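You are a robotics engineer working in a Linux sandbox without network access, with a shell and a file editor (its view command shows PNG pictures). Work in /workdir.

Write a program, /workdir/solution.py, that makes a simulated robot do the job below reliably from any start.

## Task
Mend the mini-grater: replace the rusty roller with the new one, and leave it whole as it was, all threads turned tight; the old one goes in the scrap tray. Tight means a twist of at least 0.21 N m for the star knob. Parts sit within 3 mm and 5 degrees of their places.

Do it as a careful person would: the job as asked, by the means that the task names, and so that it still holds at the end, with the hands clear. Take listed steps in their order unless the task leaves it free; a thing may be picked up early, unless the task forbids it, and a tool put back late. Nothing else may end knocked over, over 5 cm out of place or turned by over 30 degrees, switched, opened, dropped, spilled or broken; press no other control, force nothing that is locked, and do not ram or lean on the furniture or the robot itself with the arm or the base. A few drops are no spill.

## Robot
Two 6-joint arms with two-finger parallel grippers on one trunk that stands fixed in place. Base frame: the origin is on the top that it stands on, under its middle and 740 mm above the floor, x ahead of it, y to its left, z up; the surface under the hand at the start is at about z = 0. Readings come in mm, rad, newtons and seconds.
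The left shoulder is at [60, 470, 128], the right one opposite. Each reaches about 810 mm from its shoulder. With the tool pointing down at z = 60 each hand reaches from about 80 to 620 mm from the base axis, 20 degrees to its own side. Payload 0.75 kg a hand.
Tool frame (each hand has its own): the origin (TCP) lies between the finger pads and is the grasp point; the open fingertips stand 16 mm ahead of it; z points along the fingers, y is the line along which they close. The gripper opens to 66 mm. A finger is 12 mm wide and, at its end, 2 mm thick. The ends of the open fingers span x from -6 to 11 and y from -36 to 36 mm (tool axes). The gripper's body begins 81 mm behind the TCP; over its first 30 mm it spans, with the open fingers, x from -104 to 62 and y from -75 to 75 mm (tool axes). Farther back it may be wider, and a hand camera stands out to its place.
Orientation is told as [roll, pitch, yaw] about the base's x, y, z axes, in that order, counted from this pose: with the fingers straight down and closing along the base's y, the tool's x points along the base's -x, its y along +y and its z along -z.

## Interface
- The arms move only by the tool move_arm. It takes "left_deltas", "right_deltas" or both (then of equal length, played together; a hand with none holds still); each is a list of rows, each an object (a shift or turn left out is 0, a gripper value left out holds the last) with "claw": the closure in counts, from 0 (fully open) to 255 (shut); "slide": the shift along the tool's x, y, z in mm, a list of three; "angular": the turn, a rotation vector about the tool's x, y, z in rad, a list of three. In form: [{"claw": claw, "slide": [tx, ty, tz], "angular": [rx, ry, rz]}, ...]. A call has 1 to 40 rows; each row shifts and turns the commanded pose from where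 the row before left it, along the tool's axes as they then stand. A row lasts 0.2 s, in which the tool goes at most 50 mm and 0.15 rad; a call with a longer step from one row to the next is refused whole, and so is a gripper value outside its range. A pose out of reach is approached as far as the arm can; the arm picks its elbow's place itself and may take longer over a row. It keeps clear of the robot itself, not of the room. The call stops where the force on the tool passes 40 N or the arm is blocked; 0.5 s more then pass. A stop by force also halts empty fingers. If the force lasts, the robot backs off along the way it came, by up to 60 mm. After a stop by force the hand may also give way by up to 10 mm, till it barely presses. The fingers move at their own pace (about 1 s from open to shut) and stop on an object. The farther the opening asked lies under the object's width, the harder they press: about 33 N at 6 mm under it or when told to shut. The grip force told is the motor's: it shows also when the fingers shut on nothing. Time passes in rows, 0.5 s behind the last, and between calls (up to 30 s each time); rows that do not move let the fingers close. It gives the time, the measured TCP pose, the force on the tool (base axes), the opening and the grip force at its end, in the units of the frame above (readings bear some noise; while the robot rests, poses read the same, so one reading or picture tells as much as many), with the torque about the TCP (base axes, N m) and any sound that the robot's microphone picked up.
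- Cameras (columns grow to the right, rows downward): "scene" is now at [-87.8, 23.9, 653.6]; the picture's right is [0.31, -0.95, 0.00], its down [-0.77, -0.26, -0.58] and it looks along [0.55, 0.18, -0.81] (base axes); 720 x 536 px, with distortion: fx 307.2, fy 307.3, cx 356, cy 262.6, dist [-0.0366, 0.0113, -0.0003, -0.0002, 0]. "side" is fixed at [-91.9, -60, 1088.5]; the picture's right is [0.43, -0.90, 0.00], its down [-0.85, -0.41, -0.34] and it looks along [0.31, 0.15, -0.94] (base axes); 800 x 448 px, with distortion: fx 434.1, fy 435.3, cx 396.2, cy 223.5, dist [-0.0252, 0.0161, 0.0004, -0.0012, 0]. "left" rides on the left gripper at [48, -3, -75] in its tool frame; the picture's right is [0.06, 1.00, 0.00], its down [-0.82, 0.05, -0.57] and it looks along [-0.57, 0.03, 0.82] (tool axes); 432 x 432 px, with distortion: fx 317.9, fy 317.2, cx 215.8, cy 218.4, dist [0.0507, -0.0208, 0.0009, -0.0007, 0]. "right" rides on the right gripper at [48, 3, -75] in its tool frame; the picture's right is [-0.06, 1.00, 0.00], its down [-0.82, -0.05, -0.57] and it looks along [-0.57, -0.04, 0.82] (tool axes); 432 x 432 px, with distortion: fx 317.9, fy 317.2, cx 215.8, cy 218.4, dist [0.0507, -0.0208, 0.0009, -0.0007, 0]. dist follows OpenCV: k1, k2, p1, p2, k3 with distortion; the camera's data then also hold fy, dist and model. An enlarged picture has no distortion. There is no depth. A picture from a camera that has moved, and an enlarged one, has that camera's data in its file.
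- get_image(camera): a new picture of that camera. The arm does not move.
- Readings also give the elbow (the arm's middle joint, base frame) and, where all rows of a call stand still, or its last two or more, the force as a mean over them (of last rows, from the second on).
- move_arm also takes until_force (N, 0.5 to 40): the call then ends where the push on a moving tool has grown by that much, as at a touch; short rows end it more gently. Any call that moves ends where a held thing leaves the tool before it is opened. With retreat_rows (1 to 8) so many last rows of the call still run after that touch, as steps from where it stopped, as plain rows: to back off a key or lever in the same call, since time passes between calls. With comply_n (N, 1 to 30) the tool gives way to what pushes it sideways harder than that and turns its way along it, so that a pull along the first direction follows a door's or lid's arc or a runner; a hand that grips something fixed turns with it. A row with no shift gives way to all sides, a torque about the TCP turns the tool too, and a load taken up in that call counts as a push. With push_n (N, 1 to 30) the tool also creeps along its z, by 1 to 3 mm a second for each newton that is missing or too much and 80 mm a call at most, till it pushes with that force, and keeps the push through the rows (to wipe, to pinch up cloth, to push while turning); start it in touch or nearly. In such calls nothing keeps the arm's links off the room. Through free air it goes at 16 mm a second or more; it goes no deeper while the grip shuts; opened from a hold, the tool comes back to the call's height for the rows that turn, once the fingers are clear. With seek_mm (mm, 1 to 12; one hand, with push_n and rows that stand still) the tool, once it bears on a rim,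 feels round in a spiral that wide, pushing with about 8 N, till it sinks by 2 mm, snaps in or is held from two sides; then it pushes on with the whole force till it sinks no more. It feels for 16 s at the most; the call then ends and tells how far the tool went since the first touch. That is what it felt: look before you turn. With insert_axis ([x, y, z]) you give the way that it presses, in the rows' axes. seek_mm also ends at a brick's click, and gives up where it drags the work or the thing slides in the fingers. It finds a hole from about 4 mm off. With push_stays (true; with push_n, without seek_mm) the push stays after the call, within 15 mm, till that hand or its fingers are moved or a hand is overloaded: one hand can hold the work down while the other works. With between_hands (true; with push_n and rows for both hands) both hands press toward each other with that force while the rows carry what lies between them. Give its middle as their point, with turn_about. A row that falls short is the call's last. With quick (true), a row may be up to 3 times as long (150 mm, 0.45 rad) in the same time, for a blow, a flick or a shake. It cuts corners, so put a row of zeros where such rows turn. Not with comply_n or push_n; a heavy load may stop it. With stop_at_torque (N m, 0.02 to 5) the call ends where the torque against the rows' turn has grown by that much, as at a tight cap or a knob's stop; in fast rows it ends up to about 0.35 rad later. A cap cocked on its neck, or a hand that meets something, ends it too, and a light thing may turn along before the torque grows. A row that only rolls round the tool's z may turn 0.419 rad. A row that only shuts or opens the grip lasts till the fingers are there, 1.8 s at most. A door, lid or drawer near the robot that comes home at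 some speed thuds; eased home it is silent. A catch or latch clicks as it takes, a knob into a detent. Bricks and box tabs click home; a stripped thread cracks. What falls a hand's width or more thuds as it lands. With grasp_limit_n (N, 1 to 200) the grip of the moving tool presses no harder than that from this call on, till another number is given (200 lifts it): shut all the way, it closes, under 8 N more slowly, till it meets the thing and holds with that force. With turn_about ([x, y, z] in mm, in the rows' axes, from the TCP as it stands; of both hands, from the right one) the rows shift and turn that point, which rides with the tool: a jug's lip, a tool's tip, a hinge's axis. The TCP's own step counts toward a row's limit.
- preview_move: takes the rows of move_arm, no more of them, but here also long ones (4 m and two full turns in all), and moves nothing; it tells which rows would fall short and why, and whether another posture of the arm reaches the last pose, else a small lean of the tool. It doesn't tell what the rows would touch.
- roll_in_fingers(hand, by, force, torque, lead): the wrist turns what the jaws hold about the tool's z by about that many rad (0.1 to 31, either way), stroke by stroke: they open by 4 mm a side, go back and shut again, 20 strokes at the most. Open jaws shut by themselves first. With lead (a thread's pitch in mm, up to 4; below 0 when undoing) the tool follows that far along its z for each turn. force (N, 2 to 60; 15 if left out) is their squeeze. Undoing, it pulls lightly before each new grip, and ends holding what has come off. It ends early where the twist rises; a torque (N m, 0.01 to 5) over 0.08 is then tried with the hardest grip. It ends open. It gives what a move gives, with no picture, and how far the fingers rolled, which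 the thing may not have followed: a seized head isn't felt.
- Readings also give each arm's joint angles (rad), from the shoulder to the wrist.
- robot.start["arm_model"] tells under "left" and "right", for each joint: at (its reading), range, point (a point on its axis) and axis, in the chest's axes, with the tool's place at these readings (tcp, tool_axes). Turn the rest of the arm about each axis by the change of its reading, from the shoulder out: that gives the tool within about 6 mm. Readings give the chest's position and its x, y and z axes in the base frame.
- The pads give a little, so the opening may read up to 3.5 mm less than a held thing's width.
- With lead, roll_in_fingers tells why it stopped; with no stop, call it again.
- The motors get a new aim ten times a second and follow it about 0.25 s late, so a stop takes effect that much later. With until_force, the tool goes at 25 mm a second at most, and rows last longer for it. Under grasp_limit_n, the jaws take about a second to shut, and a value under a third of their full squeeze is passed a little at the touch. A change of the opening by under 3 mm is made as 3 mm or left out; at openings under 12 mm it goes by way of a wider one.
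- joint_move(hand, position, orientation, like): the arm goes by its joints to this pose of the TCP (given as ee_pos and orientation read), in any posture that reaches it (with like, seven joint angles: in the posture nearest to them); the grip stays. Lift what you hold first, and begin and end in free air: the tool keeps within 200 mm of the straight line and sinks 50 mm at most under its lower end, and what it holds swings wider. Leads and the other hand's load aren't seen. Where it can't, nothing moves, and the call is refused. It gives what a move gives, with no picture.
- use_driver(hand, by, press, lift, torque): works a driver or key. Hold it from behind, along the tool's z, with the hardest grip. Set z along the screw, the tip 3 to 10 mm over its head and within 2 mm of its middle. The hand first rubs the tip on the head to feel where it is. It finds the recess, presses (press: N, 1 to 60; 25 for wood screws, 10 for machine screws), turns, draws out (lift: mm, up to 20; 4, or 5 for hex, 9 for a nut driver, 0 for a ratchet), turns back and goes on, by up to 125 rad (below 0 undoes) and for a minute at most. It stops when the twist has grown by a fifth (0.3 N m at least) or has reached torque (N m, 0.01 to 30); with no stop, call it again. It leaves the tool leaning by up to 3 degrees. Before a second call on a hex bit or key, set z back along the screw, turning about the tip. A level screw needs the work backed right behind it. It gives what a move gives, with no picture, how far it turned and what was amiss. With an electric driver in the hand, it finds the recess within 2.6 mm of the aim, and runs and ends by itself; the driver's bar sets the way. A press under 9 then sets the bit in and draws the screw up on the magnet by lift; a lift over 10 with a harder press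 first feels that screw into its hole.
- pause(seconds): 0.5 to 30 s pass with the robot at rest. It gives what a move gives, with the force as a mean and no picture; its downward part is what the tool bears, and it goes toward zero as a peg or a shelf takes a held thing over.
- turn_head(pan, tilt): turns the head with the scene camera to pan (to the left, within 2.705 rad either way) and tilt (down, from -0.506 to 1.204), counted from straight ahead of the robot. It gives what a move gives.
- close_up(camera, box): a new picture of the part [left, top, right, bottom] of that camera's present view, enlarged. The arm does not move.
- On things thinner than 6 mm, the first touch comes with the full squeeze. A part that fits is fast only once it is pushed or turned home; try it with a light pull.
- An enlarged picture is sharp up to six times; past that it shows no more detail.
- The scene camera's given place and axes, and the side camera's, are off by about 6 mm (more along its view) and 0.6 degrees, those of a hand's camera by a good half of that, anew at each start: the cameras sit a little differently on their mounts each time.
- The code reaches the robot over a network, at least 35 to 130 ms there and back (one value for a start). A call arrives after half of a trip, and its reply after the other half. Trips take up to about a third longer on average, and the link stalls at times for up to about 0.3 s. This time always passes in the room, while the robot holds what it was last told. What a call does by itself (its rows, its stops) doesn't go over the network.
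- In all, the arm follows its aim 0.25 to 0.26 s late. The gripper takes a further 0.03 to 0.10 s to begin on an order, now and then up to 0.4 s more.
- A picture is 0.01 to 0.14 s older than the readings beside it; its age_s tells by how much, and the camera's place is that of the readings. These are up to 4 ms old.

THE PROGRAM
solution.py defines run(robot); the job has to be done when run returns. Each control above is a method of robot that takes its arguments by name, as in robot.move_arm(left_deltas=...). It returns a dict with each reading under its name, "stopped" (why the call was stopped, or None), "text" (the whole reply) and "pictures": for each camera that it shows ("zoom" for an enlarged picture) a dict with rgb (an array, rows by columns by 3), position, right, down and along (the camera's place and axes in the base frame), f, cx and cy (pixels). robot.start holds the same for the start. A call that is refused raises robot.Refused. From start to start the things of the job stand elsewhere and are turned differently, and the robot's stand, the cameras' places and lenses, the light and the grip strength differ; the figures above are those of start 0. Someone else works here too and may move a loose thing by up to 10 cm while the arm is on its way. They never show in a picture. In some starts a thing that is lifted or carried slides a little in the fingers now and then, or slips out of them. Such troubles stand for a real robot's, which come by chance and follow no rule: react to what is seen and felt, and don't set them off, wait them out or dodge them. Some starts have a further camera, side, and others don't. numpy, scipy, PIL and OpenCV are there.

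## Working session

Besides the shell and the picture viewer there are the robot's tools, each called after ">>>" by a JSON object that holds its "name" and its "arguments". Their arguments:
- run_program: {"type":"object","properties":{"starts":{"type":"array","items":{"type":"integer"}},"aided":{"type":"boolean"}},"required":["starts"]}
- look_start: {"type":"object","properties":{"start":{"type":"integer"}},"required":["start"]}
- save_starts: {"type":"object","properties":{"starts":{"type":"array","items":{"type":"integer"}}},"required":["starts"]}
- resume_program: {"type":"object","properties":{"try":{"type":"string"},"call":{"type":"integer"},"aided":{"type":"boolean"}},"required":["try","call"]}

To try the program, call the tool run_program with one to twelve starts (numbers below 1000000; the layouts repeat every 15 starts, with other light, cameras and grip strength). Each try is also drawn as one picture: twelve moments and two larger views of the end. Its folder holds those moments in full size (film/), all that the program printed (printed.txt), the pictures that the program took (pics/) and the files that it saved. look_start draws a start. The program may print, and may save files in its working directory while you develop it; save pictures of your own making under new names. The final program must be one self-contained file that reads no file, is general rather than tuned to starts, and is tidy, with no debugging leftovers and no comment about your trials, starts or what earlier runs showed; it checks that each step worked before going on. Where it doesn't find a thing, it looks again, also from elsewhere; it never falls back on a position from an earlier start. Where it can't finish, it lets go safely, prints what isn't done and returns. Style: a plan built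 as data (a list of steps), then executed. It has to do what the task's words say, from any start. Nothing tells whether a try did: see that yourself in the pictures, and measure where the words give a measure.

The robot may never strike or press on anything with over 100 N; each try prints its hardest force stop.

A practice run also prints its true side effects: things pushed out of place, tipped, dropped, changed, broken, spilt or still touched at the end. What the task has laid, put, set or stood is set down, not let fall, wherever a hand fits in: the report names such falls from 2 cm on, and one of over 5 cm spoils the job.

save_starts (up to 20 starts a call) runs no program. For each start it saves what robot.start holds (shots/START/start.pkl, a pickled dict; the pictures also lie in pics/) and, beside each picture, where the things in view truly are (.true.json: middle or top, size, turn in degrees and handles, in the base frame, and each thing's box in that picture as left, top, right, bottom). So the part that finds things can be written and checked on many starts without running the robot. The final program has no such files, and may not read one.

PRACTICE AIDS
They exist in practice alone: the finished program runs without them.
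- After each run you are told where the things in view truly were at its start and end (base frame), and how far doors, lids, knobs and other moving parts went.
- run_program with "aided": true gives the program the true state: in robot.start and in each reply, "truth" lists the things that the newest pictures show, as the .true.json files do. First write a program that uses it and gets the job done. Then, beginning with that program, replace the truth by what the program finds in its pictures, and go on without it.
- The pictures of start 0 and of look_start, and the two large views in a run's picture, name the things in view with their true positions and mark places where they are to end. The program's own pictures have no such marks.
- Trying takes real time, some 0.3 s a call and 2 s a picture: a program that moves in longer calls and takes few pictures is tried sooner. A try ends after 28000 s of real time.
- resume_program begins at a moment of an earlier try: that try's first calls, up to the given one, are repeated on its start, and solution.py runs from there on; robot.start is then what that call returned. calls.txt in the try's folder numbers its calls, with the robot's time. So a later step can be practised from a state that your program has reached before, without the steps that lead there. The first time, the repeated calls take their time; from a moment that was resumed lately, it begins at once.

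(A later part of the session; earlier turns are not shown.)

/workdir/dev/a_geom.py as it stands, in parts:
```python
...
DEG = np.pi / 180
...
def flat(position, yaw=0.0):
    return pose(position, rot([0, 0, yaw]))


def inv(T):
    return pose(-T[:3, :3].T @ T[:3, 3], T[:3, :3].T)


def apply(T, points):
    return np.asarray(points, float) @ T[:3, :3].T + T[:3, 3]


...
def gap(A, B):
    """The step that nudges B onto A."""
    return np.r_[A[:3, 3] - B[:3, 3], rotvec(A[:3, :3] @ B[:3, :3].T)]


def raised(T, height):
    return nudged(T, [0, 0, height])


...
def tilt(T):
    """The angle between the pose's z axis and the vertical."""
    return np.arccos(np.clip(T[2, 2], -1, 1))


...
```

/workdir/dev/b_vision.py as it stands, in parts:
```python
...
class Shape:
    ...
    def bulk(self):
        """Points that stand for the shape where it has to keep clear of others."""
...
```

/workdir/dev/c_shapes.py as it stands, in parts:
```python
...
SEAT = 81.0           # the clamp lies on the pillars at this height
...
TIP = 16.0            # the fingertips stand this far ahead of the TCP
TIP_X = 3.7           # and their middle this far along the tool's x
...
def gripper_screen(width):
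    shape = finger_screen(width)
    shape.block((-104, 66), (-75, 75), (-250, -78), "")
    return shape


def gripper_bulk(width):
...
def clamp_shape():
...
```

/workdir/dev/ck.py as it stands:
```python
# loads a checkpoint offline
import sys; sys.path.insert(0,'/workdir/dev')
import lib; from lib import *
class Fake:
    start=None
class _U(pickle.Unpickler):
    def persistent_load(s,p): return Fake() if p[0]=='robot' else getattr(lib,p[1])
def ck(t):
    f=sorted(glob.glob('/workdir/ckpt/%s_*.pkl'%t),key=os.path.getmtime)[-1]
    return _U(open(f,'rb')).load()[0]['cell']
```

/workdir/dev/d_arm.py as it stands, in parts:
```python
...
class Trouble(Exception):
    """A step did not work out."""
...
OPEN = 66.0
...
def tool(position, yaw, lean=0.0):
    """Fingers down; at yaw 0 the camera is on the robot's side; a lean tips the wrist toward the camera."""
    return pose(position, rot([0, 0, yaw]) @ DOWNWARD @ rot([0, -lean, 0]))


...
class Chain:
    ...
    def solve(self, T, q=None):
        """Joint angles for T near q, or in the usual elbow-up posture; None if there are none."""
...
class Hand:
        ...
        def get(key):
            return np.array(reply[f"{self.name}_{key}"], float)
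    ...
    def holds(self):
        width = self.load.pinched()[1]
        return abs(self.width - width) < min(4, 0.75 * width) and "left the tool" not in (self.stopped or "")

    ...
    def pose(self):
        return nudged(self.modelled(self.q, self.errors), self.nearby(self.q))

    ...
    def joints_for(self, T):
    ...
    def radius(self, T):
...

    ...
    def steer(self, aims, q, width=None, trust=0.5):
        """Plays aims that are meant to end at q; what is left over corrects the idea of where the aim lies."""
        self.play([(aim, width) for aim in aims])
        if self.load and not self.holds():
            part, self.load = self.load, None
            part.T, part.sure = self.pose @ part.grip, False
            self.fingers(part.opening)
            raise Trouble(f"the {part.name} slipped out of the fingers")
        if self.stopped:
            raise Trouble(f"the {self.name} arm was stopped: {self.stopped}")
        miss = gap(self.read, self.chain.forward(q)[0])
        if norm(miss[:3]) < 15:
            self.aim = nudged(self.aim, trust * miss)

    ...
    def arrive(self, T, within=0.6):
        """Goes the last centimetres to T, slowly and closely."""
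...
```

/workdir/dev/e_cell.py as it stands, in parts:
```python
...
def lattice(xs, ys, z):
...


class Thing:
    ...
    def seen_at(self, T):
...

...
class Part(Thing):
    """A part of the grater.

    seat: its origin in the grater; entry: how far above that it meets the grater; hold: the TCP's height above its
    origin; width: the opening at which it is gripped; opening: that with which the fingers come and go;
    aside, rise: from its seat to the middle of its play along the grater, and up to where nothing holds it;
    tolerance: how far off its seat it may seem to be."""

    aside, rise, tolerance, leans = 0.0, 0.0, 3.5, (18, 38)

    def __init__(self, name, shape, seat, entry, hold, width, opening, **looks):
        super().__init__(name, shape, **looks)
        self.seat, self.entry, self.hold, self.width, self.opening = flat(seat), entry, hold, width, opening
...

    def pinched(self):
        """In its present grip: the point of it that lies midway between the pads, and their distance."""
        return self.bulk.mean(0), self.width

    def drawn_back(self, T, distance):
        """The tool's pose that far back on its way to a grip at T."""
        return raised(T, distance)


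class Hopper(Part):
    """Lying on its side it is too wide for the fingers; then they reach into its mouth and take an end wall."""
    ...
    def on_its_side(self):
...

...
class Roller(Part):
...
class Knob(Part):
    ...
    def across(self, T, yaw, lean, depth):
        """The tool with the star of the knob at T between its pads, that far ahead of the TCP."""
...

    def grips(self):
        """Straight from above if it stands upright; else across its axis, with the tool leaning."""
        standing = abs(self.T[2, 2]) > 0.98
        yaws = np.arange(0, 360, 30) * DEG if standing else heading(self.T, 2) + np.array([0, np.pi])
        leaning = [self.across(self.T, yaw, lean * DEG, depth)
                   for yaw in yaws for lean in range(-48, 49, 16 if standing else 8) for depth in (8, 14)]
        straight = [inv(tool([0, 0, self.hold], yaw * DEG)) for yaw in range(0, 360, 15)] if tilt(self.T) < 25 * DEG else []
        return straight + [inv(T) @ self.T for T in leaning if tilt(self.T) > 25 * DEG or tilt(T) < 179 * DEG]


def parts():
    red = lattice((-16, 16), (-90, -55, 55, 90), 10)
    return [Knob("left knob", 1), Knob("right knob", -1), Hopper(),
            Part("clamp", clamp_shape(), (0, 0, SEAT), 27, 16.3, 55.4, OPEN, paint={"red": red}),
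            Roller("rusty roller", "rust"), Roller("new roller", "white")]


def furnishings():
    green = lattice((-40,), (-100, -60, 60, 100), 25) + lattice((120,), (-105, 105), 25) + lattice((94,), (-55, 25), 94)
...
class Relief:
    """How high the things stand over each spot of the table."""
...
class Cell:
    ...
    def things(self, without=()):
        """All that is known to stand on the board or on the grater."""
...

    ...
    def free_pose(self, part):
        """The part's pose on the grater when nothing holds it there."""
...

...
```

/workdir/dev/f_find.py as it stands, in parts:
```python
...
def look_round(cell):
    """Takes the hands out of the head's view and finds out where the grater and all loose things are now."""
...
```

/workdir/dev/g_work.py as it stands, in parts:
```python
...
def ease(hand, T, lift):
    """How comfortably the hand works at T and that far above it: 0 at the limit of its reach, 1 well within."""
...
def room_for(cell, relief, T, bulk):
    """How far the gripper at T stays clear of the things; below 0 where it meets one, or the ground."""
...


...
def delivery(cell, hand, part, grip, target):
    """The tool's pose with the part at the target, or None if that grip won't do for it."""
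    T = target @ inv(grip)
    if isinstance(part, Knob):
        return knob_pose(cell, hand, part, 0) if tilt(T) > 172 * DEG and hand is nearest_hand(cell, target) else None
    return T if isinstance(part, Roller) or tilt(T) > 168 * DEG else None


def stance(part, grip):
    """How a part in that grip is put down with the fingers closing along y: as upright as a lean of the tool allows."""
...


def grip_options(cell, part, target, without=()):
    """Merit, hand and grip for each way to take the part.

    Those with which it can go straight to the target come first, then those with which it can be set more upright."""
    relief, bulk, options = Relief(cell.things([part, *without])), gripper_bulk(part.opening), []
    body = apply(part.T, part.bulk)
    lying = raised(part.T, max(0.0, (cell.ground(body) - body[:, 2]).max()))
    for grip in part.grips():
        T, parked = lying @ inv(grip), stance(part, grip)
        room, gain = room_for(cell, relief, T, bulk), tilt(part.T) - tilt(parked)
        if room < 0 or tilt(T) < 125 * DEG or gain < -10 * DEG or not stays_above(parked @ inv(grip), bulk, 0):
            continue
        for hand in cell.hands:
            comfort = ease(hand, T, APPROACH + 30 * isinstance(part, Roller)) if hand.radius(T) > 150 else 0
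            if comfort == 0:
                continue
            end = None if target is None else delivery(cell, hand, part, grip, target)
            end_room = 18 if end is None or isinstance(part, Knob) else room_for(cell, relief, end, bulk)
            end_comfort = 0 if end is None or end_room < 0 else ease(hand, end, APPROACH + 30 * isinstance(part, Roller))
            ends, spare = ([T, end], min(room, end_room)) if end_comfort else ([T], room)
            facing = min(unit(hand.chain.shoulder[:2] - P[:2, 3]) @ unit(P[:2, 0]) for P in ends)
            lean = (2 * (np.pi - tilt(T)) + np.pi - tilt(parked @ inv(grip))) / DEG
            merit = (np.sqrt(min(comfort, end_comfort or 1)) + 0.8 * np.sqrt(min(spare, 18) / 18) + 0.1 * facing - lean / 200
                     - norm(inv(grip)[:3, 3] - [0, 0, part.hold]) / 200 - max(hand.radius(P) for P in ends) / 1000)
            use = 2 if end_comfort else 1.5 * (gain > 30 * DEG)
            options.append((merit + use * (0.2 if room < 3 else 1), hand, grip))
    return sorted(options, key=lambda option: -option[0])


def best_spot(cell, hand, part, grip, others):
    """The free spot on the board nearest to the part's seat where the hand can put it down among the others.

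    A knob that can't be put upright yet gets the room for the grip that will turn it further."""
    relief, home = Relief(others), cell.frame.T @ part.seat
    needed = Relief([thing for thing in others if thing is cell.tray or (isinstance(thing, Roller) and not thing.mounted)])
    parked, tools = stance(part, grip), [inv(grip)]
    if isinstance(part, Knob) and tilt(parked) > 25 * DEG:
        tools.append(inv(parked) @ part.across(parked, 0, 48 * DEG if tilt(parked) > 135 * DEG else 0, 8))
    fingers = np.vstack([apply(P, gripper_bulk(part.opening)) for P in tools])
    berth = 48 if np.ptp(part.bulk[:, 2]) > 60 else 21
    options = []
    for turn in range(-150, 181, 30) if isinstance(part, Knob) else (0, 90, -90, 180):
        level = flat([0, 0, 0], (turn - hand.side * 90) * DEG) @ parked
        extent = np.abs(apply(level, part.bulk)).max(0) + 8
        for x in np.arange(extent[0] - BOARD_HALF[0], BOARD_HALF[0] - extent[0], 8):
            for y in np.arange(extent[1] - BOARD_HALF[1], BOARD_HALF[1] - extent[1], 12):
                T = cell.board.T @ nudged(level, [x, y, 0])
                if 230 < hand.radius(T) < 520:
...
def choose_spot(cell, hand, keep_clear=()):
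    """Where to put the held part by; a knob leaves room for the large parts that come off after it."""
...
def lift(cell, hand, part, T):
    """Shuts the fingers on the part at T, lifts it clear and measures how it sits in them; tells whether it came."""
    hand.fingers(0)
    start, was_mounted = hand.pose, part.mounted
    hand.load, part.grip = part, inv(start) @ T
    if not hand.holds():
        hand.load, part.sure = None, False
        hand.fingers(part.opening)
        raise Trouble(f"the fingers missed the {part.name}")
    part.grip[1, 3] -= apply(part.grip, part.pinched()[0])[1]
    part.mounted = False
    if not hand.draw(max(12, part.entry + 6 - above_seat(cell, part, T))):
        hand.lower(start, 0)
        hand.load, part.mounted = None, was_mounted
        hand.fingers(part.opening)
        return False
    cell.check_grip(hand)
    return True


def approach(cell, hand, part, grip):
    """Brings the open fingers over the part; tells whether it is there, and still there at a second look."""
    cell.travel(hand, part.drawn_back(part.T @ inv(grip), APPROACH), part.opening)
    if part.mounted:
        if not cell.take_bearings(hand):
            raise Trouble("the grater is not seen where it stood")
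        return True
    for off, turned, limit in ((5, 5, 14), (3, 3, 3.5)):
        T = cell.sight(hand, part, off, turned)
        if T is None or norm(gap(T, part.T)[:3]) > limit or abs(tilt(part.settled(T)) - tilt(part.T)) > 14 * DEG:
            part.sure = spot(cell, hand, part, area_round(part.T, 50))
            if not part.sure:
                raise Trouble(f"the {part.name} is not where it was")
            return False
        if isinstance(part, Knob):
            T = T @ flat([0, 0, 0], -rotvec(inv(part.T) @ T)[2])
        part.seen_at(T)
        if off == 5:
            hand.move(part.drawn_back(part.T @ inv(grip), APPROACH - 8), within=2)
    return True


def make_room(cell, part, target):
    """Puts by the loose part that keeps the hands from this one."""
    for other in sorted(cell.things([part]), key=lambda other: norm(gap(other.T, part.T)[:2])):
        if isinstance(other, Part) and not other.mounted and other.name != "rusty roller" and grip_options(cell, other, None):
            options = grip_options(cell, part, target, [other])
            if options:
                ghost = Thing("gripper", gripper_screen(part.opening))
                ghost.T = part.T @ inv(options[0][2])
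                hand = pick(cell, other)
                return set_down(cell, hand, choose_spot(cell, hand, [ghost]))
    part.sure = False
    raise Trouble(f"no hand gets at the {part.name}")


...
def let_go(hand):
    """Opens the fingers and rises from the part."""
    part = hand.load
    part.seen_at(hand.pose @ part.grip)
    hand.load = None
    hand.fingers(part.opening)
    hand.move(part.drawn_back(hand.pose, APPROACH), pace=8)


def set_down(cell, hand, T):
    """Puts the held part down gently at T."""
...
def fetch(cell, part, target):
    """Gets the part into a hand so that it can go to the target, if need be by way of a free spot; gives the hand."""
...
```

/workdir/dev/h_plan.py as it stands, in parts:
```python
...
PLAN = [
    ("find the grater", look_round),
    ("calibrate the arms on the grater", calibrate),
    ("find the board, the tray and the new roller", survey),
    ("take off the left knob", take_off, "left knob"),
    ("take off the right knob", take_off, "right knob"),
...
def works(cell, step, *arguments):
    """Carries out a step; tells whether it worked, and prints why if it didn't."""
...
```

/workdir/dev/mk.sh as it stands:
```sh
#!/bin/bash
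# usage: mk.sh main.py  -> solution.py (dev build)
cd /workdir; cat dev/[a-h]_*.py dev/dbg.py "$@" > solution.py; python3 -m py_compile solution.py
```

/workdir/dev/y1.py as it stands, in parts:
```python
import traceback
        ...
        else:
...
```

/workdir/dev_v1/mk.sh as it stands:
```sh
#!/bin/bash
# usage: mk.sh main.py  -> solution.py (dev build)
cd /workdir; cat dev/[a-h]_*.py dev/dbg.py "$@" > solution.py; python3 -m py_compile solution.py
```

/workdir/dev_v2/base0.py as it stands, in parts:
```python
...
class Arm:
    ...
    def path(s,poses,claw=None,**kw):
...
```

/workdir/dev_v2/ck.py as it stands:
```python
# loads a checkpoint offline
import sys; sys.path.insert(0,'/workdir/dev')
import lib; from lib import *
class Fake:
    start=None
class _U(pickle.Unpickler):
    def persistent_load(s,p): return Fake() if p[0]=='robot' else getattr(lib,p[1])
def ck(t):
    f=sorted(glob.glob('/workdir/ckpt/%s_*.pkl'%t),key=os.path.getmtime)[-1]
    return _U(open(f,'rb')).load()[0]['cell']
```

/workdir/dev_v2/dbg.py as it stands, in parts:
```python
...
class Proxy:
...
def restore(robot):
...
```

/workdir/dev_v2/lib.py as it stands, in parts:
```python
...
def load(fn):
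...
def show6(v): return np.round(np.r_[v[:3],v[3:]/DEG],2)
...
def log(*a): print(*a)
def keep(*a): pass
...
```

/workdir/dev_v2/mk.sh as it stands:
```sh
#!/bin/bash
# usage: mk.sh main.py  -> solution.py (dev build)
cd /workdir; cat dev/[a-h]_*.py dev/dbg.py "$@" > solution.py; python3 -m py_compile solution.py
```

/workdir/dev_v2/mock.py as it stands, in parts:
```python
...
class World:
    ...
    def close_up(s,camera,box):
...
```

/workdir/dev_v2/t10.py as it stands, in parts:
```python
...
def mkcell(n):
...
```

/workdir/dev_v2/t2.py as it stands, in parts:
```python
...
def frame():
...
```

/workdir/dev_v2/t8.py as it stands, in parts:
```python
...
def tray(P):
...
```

```bash
cd /workdir; sleep 45; cat /tmp/bash_jobs.1000/d4d9bcd5c7a2/stdout | tail -9; kill -- -$(cat /tmp/bash_jobs.1000/d4d9bcd5c7a2/pid) 2>/dev/null; rm -rf dev_v3; mkdir dev_v3; cp dev/[a-h]_*.py dev/z_run.py dev_v3/
python3 - <<'E'
import re
def sub(fn,a,b,count=1):
    s=open(fn).read(); assert s.count(a)>=1,(fn,a); assert count==0 or s.count(a)==count,(fn,a,s.count(a)); open(fn,'w').write(s.replace(a,b))
e='dev/e_cell.py'; g='dev/g_work.py'
sub(e,'''    def pinched(self):
        """In its present grip: the point of it that lies midway between the pads, and their distance."""
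        return self.bulk.mean(0), self.width
''','''    def pinched(self, grip):
        """The point of it that lies midway between the pads in that grip, and their distance."""
        return self.bulk.mean(0), self.width

    def jaws(self, grip):
        """The opening with which the fingers come and go for that grip."""
        return self.opening

    def next_tools(self, grip, parked):
        """The tool's poses, in its own frame, that need room for a better grip once it is put by from this one."""
        return []
''')
sub(e,'''    def pinched(self):
        if abs(self.grip[1, 1]) < 0.7:
            return super().pinched()
        return [0, np.copysign(self.WALL, inv(self.grip)[1, 3]), 64], 2.0

    def drawn_back(self, T, distance):
        return T @ pose([0, 0, -distance]) if self.on_its_side() else raised(T, distance)
''','''    def pinched(self, grip):
        if abs(grip[1, 1]) < 0.7:
            return super().pinched(grip)
        return [0, np.copysign(self.WALL, inv(grip)[1, 3]), 64], 2.0

    def drawn_back(self, T, distance):
        return T @ pose([0, 0, -distance]) if self.on_its_side() else raised(T, distance)


class Clamp(Part):
    """Where it can't be taken straight across its middle, the tool leans or takes a rail beside its window."""

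    RAIL = 25.75

    def __init__(self):
        red = lattice((-16, 16), (-90, -55, 55, 90), 10)
        super().__init__("clamp", clamp_shape(), (0, 0, SEAT), 27, 16.3, 55.4, OPEN, paint={"red": red})

    def grips(self):
        places = [] if self.mounted else lattice((-self.RAIL, 0, self.RAIL), (-22, 0, 22), 0)
        tips = [tool([x, y, 0.3 + 5 * np.sin(abs(lean) * DEG)], yaw * DEG, lean * DEG)
                for x, y, _ in places for lean in (-36, -18, 0, 18, 36) for yaw in (-90, 90) if x or lean]
        return super().grips() + [inv(T @ pose([-TIP_X, 0, -TIP])) for T in tips]

    def pinched(self, grip):
        aside = inv(grip)[0, 3]
        return super().pinched(grip) if abs(aside) < self.RAIL / 2 else ([np.copysign(self.RAIL, aside), 0, 5], 4.0)

    def jaws(self, grip):
        return min(self.opening, self.pinched(grip)[1] + 22)

    def next_tools(self, grip, parked):
        return [tool([0, 0, self.hold], np.copysign(np.pi / 2, -grip[1, 0]))]
''')
sub(e,'''        return straight + [inv(T) @ self.T for T in leaning if tilt(self.T) > 25 * DEG or tilt(T) < 179 * DEG]


def parts():
    red = lattice((-16, 16), (-90, -55, 55, 90), 10)
    return [Knob("left knob", 1), Knob("right knob", -1), Hopper(),
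            Part("clamp", clamp_shape(), (0, 0, SEAT), 27, 16.3, 55.4, OPEN, paint={"red": red}),
            Roller("rusty roller", "rust"), Roller("new roller", "white")]
''','''        return straight + [inv(T) @ self.T for T in leaning if tilt(self.T) > 25 * DEG or tilt(T) < 179 * DEG]

    def next_tools(self, grip, parked):
        lean = 48 * DEG if tilt(parked) > 135 * DEG else 0
        return [inv(parked) @ self.across(parked, 0, lean, 8)] if tilt(parked) > 25 * DEG else []


def parts():
    return [Knob("left knob", 1), Knob("right knob", -1), Hopper(), Clamp(),
            Roller("rusty roller", "rust"), Roller("new roller", "white")]
''')
sub(e,'width: the opening at which it is gripped; opening: that with which the fingers come and go;','width: the opening at which it is usually gripped; opening: that with which the fingers then come and go;')
sub('dev/d_arm.py','self.load.pinched()[1]','self.load.pinched(self.load.grip)[1]')
sub('dev/d_arm.py','self.fingers(part.opening)','self.fingers(part.jaws(part.grip))')
sub(g,'''    return T if isinstance(part, Roller) or tilt(T) > 168 * DEG else None''','''    return T if isinstance(part, Roller) or (tilt(T) > 168 * DEG and part.pinched(grip)[1] == part.width) else None''')
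sub(g,'''    relief, bulk, options = Relief(cell.things([part, *without])), gripper_bulk(part.opening), []
''','''    relief, options = Relief(cell.things([part, *without])), []
    bulks = {opening: gripper_bulk(opening) for opening in {part.jaws(grip) for grip in part.grips()}}
''')
sub(g,'''        T, parked = lying @ inv(grip), stance(part, grip)
''','''        T, parked, bulk = lying @ inv(grip), stance(part, grip), bulks[part.jaws(grip)]
''')
sub(g,'''    """The free spot on the board nearest to the part's seat where the hand can put it down among the others.

    A knob that can't be put upright yet gets the room for the grip that will turn it further."""''','''    """The free spot on the board nearest to the part's seat where the hand can put it down among the others."""''')
sub(g,'''    parked, tools = stance(part, grip), [inv(grip)]
    if isinstance(part, Knob) and tilt(parked) > 25 * DEG:
        tools.append(inv(parked) @ part.across(parked, 0, 48 * DEG if tilt(parked) > 135 * DEG else 0, 8))
    fingers = np.vstack([apply(P, gripper_bulk(part.opening)) for P in tools])
''','''    parked = stance(part, grip)
    tools = [inv(grip)] + part.next_tools(grip, parked)
    fingers = np.vstack([apply(P, gripper_bulk(part.jaws(inv(P)))) for P in tools])
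''')
sub(g,'''        hand.fingers(part.opening)
        raise Trouble(f"the fingers missed''','''        hand.fingers(part.jaws(part.grip))
        raise Trouble(f"the fingers missed''')
sub(g,'part.pinched()[0]','part.pinched(part.grip)[0]')
sub(g,'''        hand.fingers(part.opening)
        return False''','''        hand.fingers(part.jaws(part.grip))
        return False''')
sub(g,'''APPROACH), part.opening)''','''APPROACH), part.jaws(grip))''')
sub(g,'''gripper_screen(part.opening))''','''gripper_screen(part.jaws(options[0][2])))''')
sub(g,'''    hand.load = None
    hand.fingers(part.opening)
''','''    hand.load = None
    hand.fingers(part.jaws(part.grip))
''')
E
cat > dev/t20.py <<'E'
import sys; sys.path.insert(0,'/workdir/dev')
from t10 import *
c=Clamp()
for g in c.grips(): print(np.allclose(c.next_tools(g,None)[0],inv(g)))
for n,poses in ((4,{'clamp':(437,-158),'hopper':(350,-329),'left knob':(351,80),'right knob':(186,-255)}),(5,{'clamp':(451,-139),'hopper':(351,-328),'left knob':(188,-257),'right knob':(460,-354)})):
    cell=mkcell(n)
    for k,xy in poses.items(): p=cell.parts[k]; p.mounted=False; p.seen_at(flat([*xy,12]))
    cell.parts['rusty roller'].mounted=False; cell.parts['rusty roller'].seen_at(raised(cell.tray.T,25)); cell.parts['new roller'].mounted=True
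    p=cell.parts['clamp']
    for rep in range(2):
        t=time.time(); o=grip_options(cell,p,cell.free_pose(p)); print(n,len(o),time.time()-t); relief=Relief(cell.things([p]))
        for m,h,g in o[:4]: print('  ',round(m,2),h.name,inv(g)[:3,3],round(180-tilt(inv(g))/DEG),p.jaws(g),room_for(cell,relief,p.T@inv(g),gripper_bulk(p.jaws(g))),delivery(cell,h,p,g,cell.free_pose(p)) is not None)
        m,h,p.grip=o[0]; h.q=h.joints_for(p.T@inv(p.grip)); h.load=p; p.seen_at(choose_spot(cell,h)); h.load=None; print('  spot',show6(gap(p.T,cell.frame.T)))
E
OMP_NUM_THREADS=1 python3 dev/t20.py
```

```text
1 120.0 clamp [200. 100.] stuck: 177,19 176,12 171,89
1 120.0 hopper [102. 244.] stuck:
1 120.0 left knob [-77. 158.] stuck:
1 120.0 right knob [ -77. -154.] stuck:
new roller direct/regrip/make room/stuck [153   0   0   7]
clamp direct/regrip/make room/stuck [134   0   3  23]
hopper direct/regrip/make room/stuck [160   0   0   0]
left knob direct/regrip/make room/stuck [141  19   0   0]
right knob direct/regrip/make room/stuck [139  21   0   0]
True
True
4 23 0.35081911087036133
   1.22 right [25.75  3.7  16.3 ] 0 26.0 18 False
   1.2 right [ 25.75 -18.3   16.3 ] 0 26.0 18 False
   1.16 right [25.75 25.7  16.3 ] 0 26.0 18 False
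   1.1 right [25.75 -3.7  16.3 ] 0 26.0 18 False
  spot [ 200. -128.   12.    0.    0.    0.]
4 60 0.8077349662780762
   3.14 right [ 0.   0.  16.3] 0 66.0 18 True
   2.99 right [ 0.   0.  16.3] 0 66.0 18 True
   1.25 right [-25.75 -18.3   16.3 ] 0 26.0 24 False
   1.22 right [25.75  3.7  16.3 ] 0 26.0 24 False
  spot [ 200. -128.   12.    0.    0.    0.]
5 24 0.4758315086364746
   1.2 right [25.75  3.7  16.3 ] 0 26.0 24 False
   1.18 right [ 25.75 -18.3   16.3 ] 0 26.0 24 False
   1.13 right [25.75 25.7  16.3 ] 0 26.0 24 False
   1.08 right [25.75 -3.7  16.3 ] 0 26.0 24 False
  spot [ 200. -128.   12.    0.    0.    0.]
5 59 0.8093111515045166
   3.14 right [ 0.   0.  16.3] 0 66.0 18 True
   2.99 right [ 0.   0.  16.3] 0 66.0 18 True
   1.25 right [-25.75 -18.3   16.3 ] 0 26.0 24 False
   1.22 right [25.75  3.7  16.3 ] 0 26.0 24 False
  spot [ 200. -128.   12.    0.    0.    0.]
```

```bash
cd /workdir; sed -i 's/(-22, 0, 22), 0)/(-18, 0, 18), 0)/' dev/e_cell.py; cat > dev/t21.py <<'E'
import sys; sys.path.insert(0,'/workdir/dev')
from t10 import *
cell=mkcell(4); h=cell.hands[1]; print(h.chain.range.T, h.chain.points)
for r in (90,110,130,150,170,200):
    for lean in (0,-15,-30):
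        T=tool([60+r*.7,-470+r*.7,30],45*DEG,lean*DEG); print(r,lean,round(ease(h,T,66),2),h.chain.solve(T))
E
OMP_NUM_THREADS=1 python3 dev/t21.py; time OMP_NUM_THREADS=1 python3 dev/t19.py 40 clamp
```

```text
[[-3.05 -1.82  0.03 -3.05 -1.83 -3.05]
 [ 3.05  1.22  3.11  3.05  2.2   3.05]] [[  59.8 -469.9   80.1]
 [  59.8 -469.9  128.1]
 [  85.3 -440.7  431.5]
 [ 211.2 -296.5  489.6]
 [ 274.1 -224.4  518.6]
 [ 273.7 -224.9  413.8]]
90 0 0.64 [ 0.78 -0.78  2.89  0.    1.03 -0.  ]
90 -15 1.0 [ 0.78 -0.47  2.77 -0.    1.11 -0.  ]
90 -30 1.0 [ 0.78 -0.2   2.65 -0.    1.22 -0.  ]
110 0 0.99 [ 0.78 -0.66  2.84  0.    0.96 -0.  ]
110 -15 1.0 [ 0.78 -0.39  2.71 -0.    1.08 -0.  ]
110 -30 1.0 [ 0.78 -0.14  2.59 -0.    1.22 -0.  ]
130 0 1.0 [ 0.78 -0.56  2.79  0.    0.91 -0.  ]
130 -15 1.0 [ 0.78 -0.31  2.65 -0.    1.06 -0.  ]
130 -30 1.0 [ 0.78 -0.08  2.52 -0.    1.23 -0.  ]
150 0 1.0 [ 0.78 -0.46  2.73  0.    0.87 -0.  ]
150 -15 1.0 [ 0.78 -0.24  2.59 -0.    1.05 -0.  ]
150 -30 1.0 [ 0.78 -0.03  2.45 -0.    1.24 -0.  ]
170 0 1.0 [ 0.78 -0.38  2.68  0.    0.85 -0.  ]
170 -15 1.0 [ 0.78 -0.17  2.52 -0.    1.05 -0.  ]
170 -30 1.0 [ 0.78  0.03  2.38 -0.    1.26 -0.  ]
200 0 1.0 [ 0.78 -0.27  2.59  0.    0.83 -0.  ]
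200 -15 1.0 [ 0.78 -0.08  2.42 -0.    1.06 -0.  ]
200 -30 1.0 [ 0.78  0.11  2.27 -0.    1.29 -0.  ]
4 -80.0 clamp [ 200. -128.] stuck:
3 -30.0 clamp [ 192. -140.] stuck:
0 20.0 clamp [200. 124.] stuck:
1 120.0 clamp [200. 100.] stuck:
clamp direct/regrip/make room/stuck [128  32   0   0]
real	2m52.460s
user	2m52.242s
sys	0m0.116s
```

```bash
cd /workdir; python3 - <<'E'
fn='dev/g_work.py'; s=open(fn).read()
a="if hand.radius(T) > 150 else 0"; assert s.count(a)==1
s=s.replace(a,"if hand.radius(T @ pose([0, 0, -100])) > 150 else 0"); open(fn,'w').write(s)
E
OMP_NUM_THREADS=1 python3 dev/t10.py 4 5 0 1; OMP_NUM_THREADS=1 python3 dev/t19.py 40 roller 4 5;  dev/mk.sh dev/y1.py
```

```text
4 -80.0 l 100,168,0 r24/18 | r -69,-177,0 r24/18 | r 86,-248,0 r24/24 | r 200,-128,0 r24/18 | l m2.5 l-18 r18 | r m2.9 l0 r6 | r m3.1 l0 r18 | r m3.4 l0 r24 | l m3.4 l0 r24 | r m3.5 l0 r18 10s
5 -80.0 l 100,168,0 r24/18 | r -69,-177,0 r24/18 | r 86,-248,0 r24/24 | r 200,-128,0 r24/18 | l m2.5 l-18 r18 | r m3.0 l0 r12 | r m3.1 l0 r18 | r m3.4 l0 r24 | l m3.4 l0 r24 | r m3.5 l0 r18 10s
0 20.0 l -77,158,0 r24/12 | r 100,-167,0 r24/18 | l 102,244,0 r24/24 | l 200,124,0 r24/18 | l m2.9 l0 r18 | r m3.3 l0 r24 | l m3.1 l0 r18 | l m3.4 l0 r24 | l m3.3 l0 r18 | r m3.4 l0 r18 10s
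1 120.0 l -77,158,0 r24/12 | l -77,-153,0 r24/9 | l 102,244,0 r24/24 | l 200,100,0 r24/18 | l m2.9 l0 r18 | r m2.5 l29 r24 | l m3.1 l0 r18 | l m3.4 l0 r24 | l m3.5 l0 r18 | l m3.2 l0 r12 11s
4 -80.0 new roller [ -43. -262.] stuck:
5 -80.0 new roller [ -50. -246.] stuck:
new roller direct/regrip/make room/stuck [80  0  0  0]
```

>>> {"name": "run_program", "arguments": {"starts": [214,215]}}

```text
start 214: the program ran to its end; ended at 1429 s after 743 calls; force stops 0; side effects: none; picture: runs/043_start214/film.png
truly, at the start (base frame, mm): new roller middle [222.0, -342.0, 36.0], turned 38.0 degrees; red bearing clamp middle [265.0, -80.0, 86.0], turned -90.0 degrees; steel hopper middle [265.0, -80.0, 128.0], turned -90.0 degrees; star knob middle [265.0, 8.0, 104.0], turned -90.0 degrees; star knob middle [265.0, -168.0, 104.0], turned -90.0 degrees; rusty roller middle [266.0, -80.0, 74.0], turned -90.0 degrees; scrap tray top [245.0, 190.0, 16.0], turned -90.0 degrees; roller rest middle [265.0, -330.0, 29.0], turned -90.0 degrees; green grater frame middle [307.0, -80.0, 60.0], turned -90.0 degrees; beige work board middle [335.0, -80.0, 6.0], turned -90.0 degrees; scrap tray middle [245.0, 190.0, 25.0], turned -90.0 degrees
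truly, at the end (base frame, mm): new roller middle [264.0, -79.0, 74.0], turned -90.0 degrees; red bearing clamp middle [265.0, -78.0, 85.0], turned -90.0 degrees; steel hopper middle [265.0, -78.0, 128.0], turned -90.0 degrees; star knob middle [265.0, 9.0, 104.0], turned 127.0 degrees; star knob middle [265.0, -167.0, 104.0], turned 79.0 degrees; rusty roller middle [248.0, 189.0, 37.0], turned -90.0 degrees; scrap tray top [245.0, 190.0, 16.0], turned -90.0 degrees; roller rest middle [267.0, -328.0, 29.0], turned -91.0 degrees; scrap tray middle [245.0, 190.0, 25.0], turned -90.0 degrees; green grater frame middle [307.0, -79.0, 60.0], turned -90.0 degrees; beige work board middle [335.0, -80.0, 6.0], turned -90.0 degrees; grater leaflet middle [632.0, 172.0, 133.0], turned -90.0 degrees
                                                                                                                                                                                                                                                                                                                                                                                                                                                                                                                                                                                                                                                                                                                                                                                                                                                                                                                                                                                                                                                                                                                                                                                                                                                                                                                                                                                                                                                                                                                                                                                                                                                          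                                                                                                                                                                                                                                                                                                                                                                                                                                                                                                                                                                                                                                                                                                                                                                                                                                                                                                                                      end

start 215: the program ran to its end; ended at 1469 s after 730 calls; force stops 0; side effects: none; picture: runs/043_start215/film.png
truly, at the start (base frame, mm): new roller middle [215.0, -326.0, 36.0], turned 31.0 degrees; red bearing clamp middle [265.0, -80.0, 86.0], turned -90.0 degrees; steel hopper middle [265.0, -80.0, 128.0], turned -90.0 degrees; star knob middle [265.0, 8.0, 104.0], turned -90.0 degrees; star knob middle [265.0, -168.0, 104.0], turned -90.0 degrees; rusty roller middle [266.0, -80.0, 74.0], turned -90.0 degrees; scrap tray top [245.0, 190.0, 16.0], turned -90.0 degrees; green grater frame middle [307.0, -80.0, 60.0], turned -90.0 degrees; roller rest middle [265.0, -330.0, 29.0], turned -90.0 degrees; beige work board middle [335.0, -80.0, 6.0], turned -90.0 degrees; scrap tray middle [245.0, 190.0, 25.0], turned -90.0 degrees
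truly, at the end (base frame, mm): new roller middle [264.0, -81.0, 74.0], turned -90.0 degrees; red bearing clamp middle [264.0, -80.0, 85.0], turned -91.0 degrees; steel hopper middle [264.0, -81.0, 128.0], turned -90.0 degrees; star knob middle [264.0, 7.0, 104.0], turned 101.0 degrees; star knob middle [264.0, -169.0, 104.0], turned -143.0 degrees; rusty roller middle [248.0, 187.0, 37.0], turned -90.0 degrees; scrap tray top [245.0, 189.0, 16.0], turned -90.0 degrees; roller rest middle [267.0, -329.0, 29.0], turned -91.0 degrees; scrap tray middle [245.0, 189.0, 25.0], turned -90.0 degrees; green grater frame middle [307.0, -81.0, 60.0], turned -90.0 degrees; beige work board middle [335.0, -80.0, 6.0], turned -90.0 degrees; grater leaflet middle [631.0, 115.0, 133.0], turned -89.0 degrees
                                                                                                                                                                                                                                                                                                                                                                                                                                                                                                                                                                                                                                                                                                                                                                                                                                                                                                                                                                                                                                                                                                                                                                                                                                                                                                                                                                                                                                                                                                                                                                                                                                                        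                                                                                                                                                                                                                                                                                                                                                                                                                                                                                                                                                                                                                                                                                                                                                                                                                                                                                                                                        end
```

```bash
cd /workdir; for s in 214 215; do echo == $s; grep -n "Trouble\|TROUBLE\|grip choice" runs/043_start$s/printed.txt; done; awk '/== call.*put in the new roller/{f=1} f{print} /== call.*put on the clamp/{exit}' runs/043_start214/printed.txt | cut -c1-200
```

```text
== 214
66:   grip choice hopper right 1.46 2 0 0 [ 0.  0. 66.]
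77:   grip choice clamp right 1.22 2 0 0 [ 0.   0.  16.3]
88:   grip choice rusty roller left 2.51 85 18 0 [ 0. 12.  4.]
106:   grip choice new roller right 2.87 24 3 9 [-0. -3.  4.]
127:   grip choice clamp right 3.16 60 0 0 [ 0.   0.  16.3]
148:   grip choice hopper right 3.41 2 0 0 [ 0.  0. 66.]
169:   grip choice left knob left 3.39 82 0 0 [ 0.  0. 21.]
210:   grip choice right knob right 3.5 102 0 0 [ 0.  0. 21.]
== 215
58:   grip choice hopper right 1.46 2 0 0 [ 0.  0. 66.]
69:   grip choice clamp right 1.22 2 0 0 [ 0.   0.  16.3]
80:   grip choice rusty roller left 2.52 83 18 0 [-0. -3.  4.]
98:   grip choice new roller right 2.94 39 0 6 [ 0. 12.  4.]
119:   grip choice clamp right 3.14 57 0 0 [ 0.   0.  16.3]
140:   grip choice hopper right 3.41 2 0 0 [ 0.  0. 66.]
161:   grip choice left knob right 3.35 101 0 0 [ 0.  0. 21.]
196:   grip choice right knob right 3.47 130 0 0 [ 0.  0. 21.]
== call 411 t 749.0 v 57 put in the new roller
   grip choice clamp right 3.16 60 0 0 [ 0.   0.  16.3]
   travel right [255.67 -84.06 118.63] [271.5  -95.4  126.92] [ 401.34 -188.35  122.63] [ 410.84 -195.15  112.82] [ 445.67 -220.09   67.28]
   sight clamp 0.92 339 0.79 0.38 [ 0.69 -0.49 -0.24  0.21  0.11  0.21]
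   sight clamp 0.96 339 0.79 0.41 [-0.53 -0.02 -0.06  0.13  0.33 -0.23]
   lined up in 0 [-0.44  0.63  0.08  0.04 -0.12]
   draw -0.4,1.0,5.8|-8 -0.4,0.6,10.3|-11 -0.9,0.6,15.8|-10
   grip clamp 55.4 [0.96, 0.96] 326 [ 0.73 -0.2  -0.33  0.02 -0.03  0.03]
   travel right [ 444.92 -220.43   46.35] [ 425.07 -206.06  101.3 ] [ 405.21 -191.69  120.88] [252.98 -81.51 148.55]
   bearings right [253.59 -82.45 145.85] 0.73 266 [ 0.21 -0.07 -1.27  0.64 -0.11  0.19]
   grip clamp 55.4 [0.93, 0.93] 326 [-1.26  0.62 -0.27 -0.95 -0.04 -0.12]
   lined up in 0 [ 0.24  0.3   0.57 -0.16  0.01]
   bearings right [253.13 -82.89 132.9 ] 0.71 242 [-0.71  0.67 -0.21  0.08 -0.75  0.08]
   grip clamp 55.4 [0.87, 0.87] 326 [ 1.32 -0.36  0.51 -0.16  0.08 -0.04]
   cross 0.89 [ 0.4  -0.16 -0.55  0.02  0.24  0.1 ] 1.0 130 [-0.77  0.01  0.25  0.32  0.45 -0.33]
   lined up in 3 [0.42 0.09 0.11 0.14 0.02]
   sink [-0.09  0.39 -1.28 -0.16 -0.04 -0.06] -0.8
   grip clamp 55.4 [0.89, 0.89] 326 [-0.25 -0.84  0.63  0.26  0.43 -0.29]
   lower 0.5,0.7,14.9|0 0.5,1.2,12.0|3 0.3,1.0,3.8|4 0.6,1.0,1.6|4 1.1,0.9,-0.7|8 1.1,1.1,-1.6|20
   bearings right [254.1  -79.08 135.46] 0.76 314 [ 0.28 -0.01 -0.84  0.13  0.51  0.1 ]
   sight clamp 0.83 310 0.72 0.37 [ 0.66  1.27 -0.56 -0.42  2.37  0.1 ]
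== call 449 t 794.6 v 68 put on the clamp
```

View /workdir/runs/043_start214/film.png

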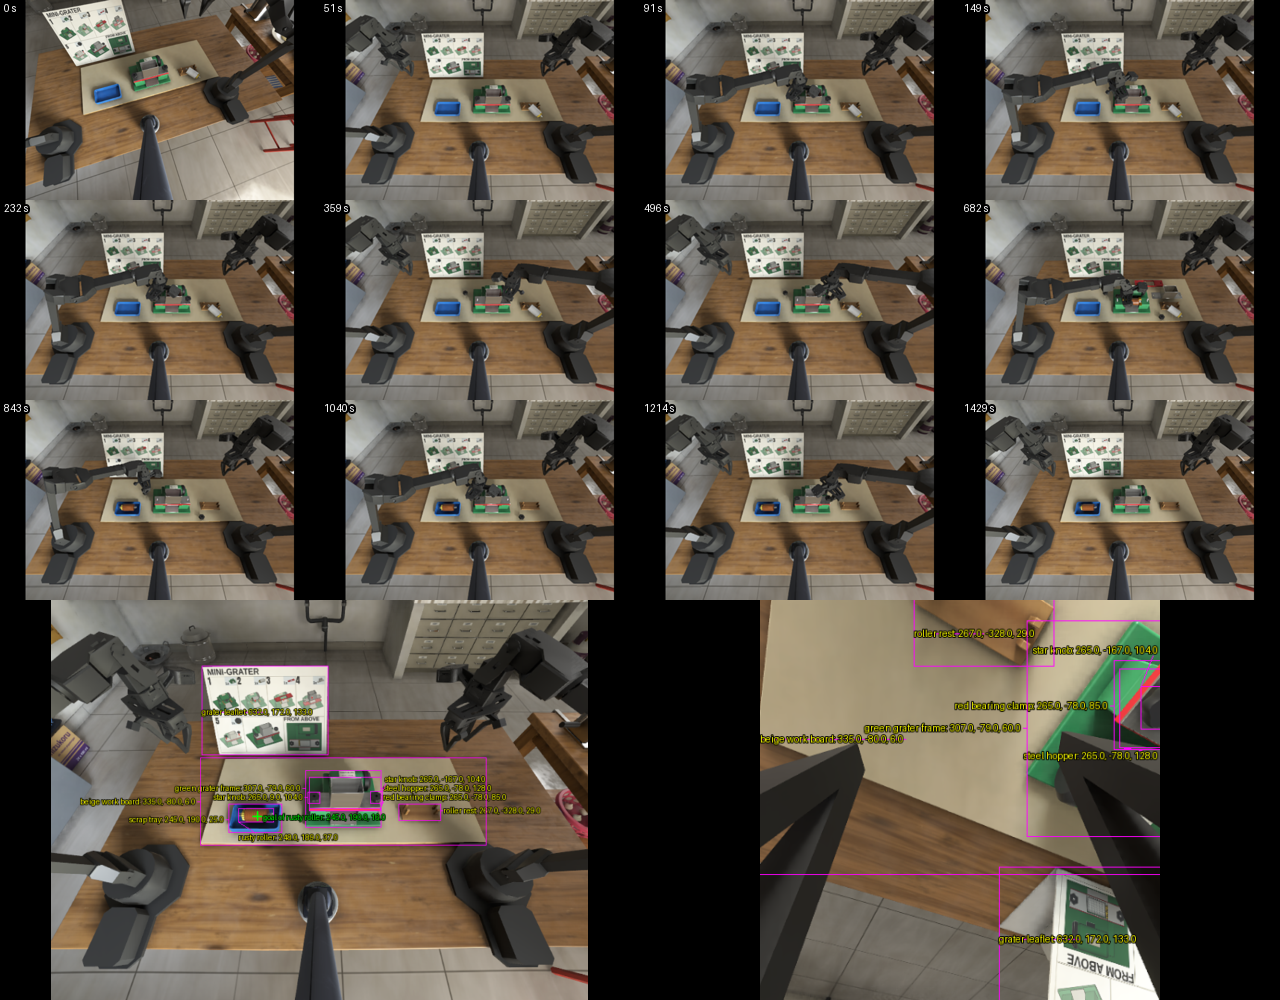

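```bash
cd /workdir; python3 - <<'E'
fn='dev/g_work.py'; s=open(fn).read()
a="if hand.radius(T @ pose([0, 0, -100])) > 150 else 0"; assert s.count(a)==1
s=s.replace(a,"if hand.radius(T) > 150 else 0"); open(fn,'w').write(s)
E
cat > dev/y5.py <<'E'
def shove(cell,where):
    p=cell.parts['clamp']; G=cell.frame.T; T0=p.T; goal=G@flat([*where[:2],12],where[2]*DEG)
    p.T=goal; ok=[(h,g) for m,h,g in grip_options(cell,p,None)]; p.T=T0
    for m,h,g in grip_options(cell,p,None):
        if any(h is h2 and np.allclose(g,g2) for h2,g2 in ok[:12]): break
    else: raise Trouble('no common grip')
    log('shove with',h.name,inv(g)[:3,3],round(180-tilt(inv(g))/DEG))
    assert approach(cell,h,p,g); h.arrive(p.T@inv(g),1.0); assert lift(cell,h,p,p.T)
    set_down(cell,h,goal); look_round(cell)
def again(cell):
    p=cell.parts['clamp']; h=fetch(cell,p,cell.free_pose(p)); set_down(cell,h,choose_spot(cell,h))
def run(robot):
    robot=Proxy(robot); s=restore(robot); cell=s['cell']
    for label,step,*args in [('behind motor',shove,(168,-70,0)),('again',again),('far',shove,(205,5,0)),PLAN[9]]:
        for attempt in range(3):
            if (not s.get('trouble') or works(cell,recover)) and works(cell,step,*args): s['trouble']=False; break
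            log('TROUBLE',label); s['trouble']=True
        log('==',label); keep('head',None,robot.close_up(camera='scene',box=[230,150,560,380])['pictures']['zoom'])
    log('\n'*3+' '*2600+'end')
E
dev/mk.sh dev/y5.py; cat > dev/t22.py <<'E'
from ck import *
cell=ck('749.0'); p=cell.parts['clamp']
for w in ((168,-70),(205,5),(225,-20),(240,-20)):
    p.T=cell.frame.T@flat([*w,12]); print(w,[(round(m,2),h.name,inv(g)[:3,3].round(),round(180-tilt(inv(g))/DEG)) for m,h,g in grip_options(cell,p,cell.free_pose(p))[:3]])
E
cd dev; OMP_NUM_THREADS=1 python3 t22.py
```

```text
(168, -70) [(np.float64(1.23), 'right', array([26.,  4., 16.]), 0), (np.float64(1.22), 'right', array([ 26., -14.,  16.]), 0), (np.float64(1.18), 'right', array([26., 22., 16.]), 0)]
(205, 5) [(np.float64(2.82), 'right', array([ 0.,  0., 16.]), 0), (np.float64(2.66), 'right', array([ 0.,  0., 16.]), 0), (np.float64(0.89), 'right', array([26., -1., 18.]), 18)]
(225, -20) [(np.float64(2.86), 'right', array([ 0.,  0., 16.]), 0), (np.float64(2.71), 'right', array([ 0.,  0., 16.]), 0), (np.float64(1.2), 'right', array([-26.,   4.,  16.]), 0)]
(240, -20) [(np.float64(2.54), 'right', array([ 0.,  0., 16.]), 0), (np.float64(2.39), 'right', array([ 0.,  0., 16.]), 0), (np.float64(1.18), 'right', array([-26., -14.,  16.]), 0)]
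```

```bash
cd /workdir; cat > dev/t22.py <<'E'
from ck import *
cell=ck('749.0'); p=cell.parts['clamp']
for w in ((240,20),(240,50),(235,70),(230,90)):
    p.T=cell.frame.T@flat([*w,12]); print(w,[(round(m,2),h.name,inv(g)[:3,3].round(),round(180-tilt(inv(g))/DEG)) for m,h,g in grip_options(cell,p,cell.free_pose(p))[:3]])
E
cd dev; OMP_NUM_THREADS=1 python3 t22.py
```

```text
(240, 20) [(np.float64(0.92), 'right', array([ -0., -19.,  18.]), 18), (np.float64(0.89), 'right', array([-26.,  -1.,  18.]), 18), (np.float64(0.86), 'right', array([-0., -1., 18.]), 18)]
(240, 50) [(np.float64(0.71), 'right', array([-26., -19.,  18.]), 18), (np.float64(0.68), 'right', array([-0., -6., 18.]), 36), (np.float64(0.65), 'right', array([-0., 12., 18.]), 36)]
(235, 70) [(np.float64(0.68), 'right', array([-0., -6., 18.]), 36), (np.float64(0.61), 'right', array([-26., -19.,  18.]), 18), (np.float64(0.6), 'right', array([ -0., -24.,  18.]), 36)]
(230, 90) [(np.float64(0.75), 'left', array([-26.,  19.,  18.]), 18), (np.float64(0.68), 'left', array([-0.,  6., 18.]), 36), (np.float64(0.65), 'left', array([-26.,  26.,  16.]), 18)]
```

```bash
cd /workdir; sed -i "s/(205,5,0)/(235,65,0)/" dev/y5.py; dev/mk.sh dev/y5.py
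```

```text
(no output)
```

>>> {"name": "resume_program", "arguments": {"try": "043_start214", "call": 411}}

```text
start 214: the program ran to its end; ended at 941 s after 164 calls; force stops 0; side effects: none; picture: runs/044_start214/film.png
truly, at the start (base frame, mm): new roller middle [222.0, -342.0, 36.0], turned 38.0 degrees; red bearing clamp middle [265.0, -80.0, 86.0], turned -90.0 degrees; steel hopper middle [265.0, -80.0, 128.0], turned -90.0 degrees; star knob middle [265.0, 8.0, 104.0], turned -90.0 degrees; star knob middle [265.0, -168.0, 104.0], turned -90.0 degrees; rusty roller middle [266.0, -80.0, 74.0], turned -90.0 degrees; scrap tray top [245.0, 190.0, 16.0], turned -90.0 degrees; roller rest middle [265.0, -330.0, 29.0], turned -90.0 degrees; green grater frame middle [307.0, -80.0, 60.0], turned -90.0 degrees; beige work board middle [335.0, -80.0, 6.0], turned -90.0 degrees; scrap tray middle [245.0, 190.0, 25.0], turned -90.0 degrees
truly, at the end (base frame, mm): new roller middle [265.0, -79.0, 74.0], turned -90.0 degrees; red bearing clamp middle [265.0, -80.0, 86.0], turned -90.0 degrees; steel hopper middle [351.0, -329.0, 50.0], turned -90.0 degrees; star knob middle [366.0, 90.0, 23.0], turned 140.0 degrees; star knob middle [187.0, -256.0, 23.0], turned 113.0 degrees; rusty roller middle [249.0, 189.0, 37.0], turned -90.0 degrees; scrap tray top [246.0, 190.0, 16.0], turned -90.0 degrees; green grater frame middle [308.0, -80.0, 60.0], turned -90.0 degrees; beige work board middle [335.0, -80.0, 6.0], turned -90.0 degrees; roller rest middle [268.0, -328.0, 29.0], turned -91.0 degrees; scrap tray middle [246.0, 190.0, 25.0], turned -90.0 degrees; grater leaflet middle [634.0, 173.0, 133.0], turned -90.0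 degrees
                                                                                                                                                                                                                                                                                                                                                                                                                                                                                                                                                                                                                                                                                                                                                                                                                                                                                                                                                                                                                                                                                                                                                                                                                                                                                                                                                                                                                                                                                                                                                                                                                                                                                                                                                                                                                                                                                                                                                                                                                                                                                                                                                                                                                                                                                                                                                                                                                                                                                       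                                                                                                         end
```

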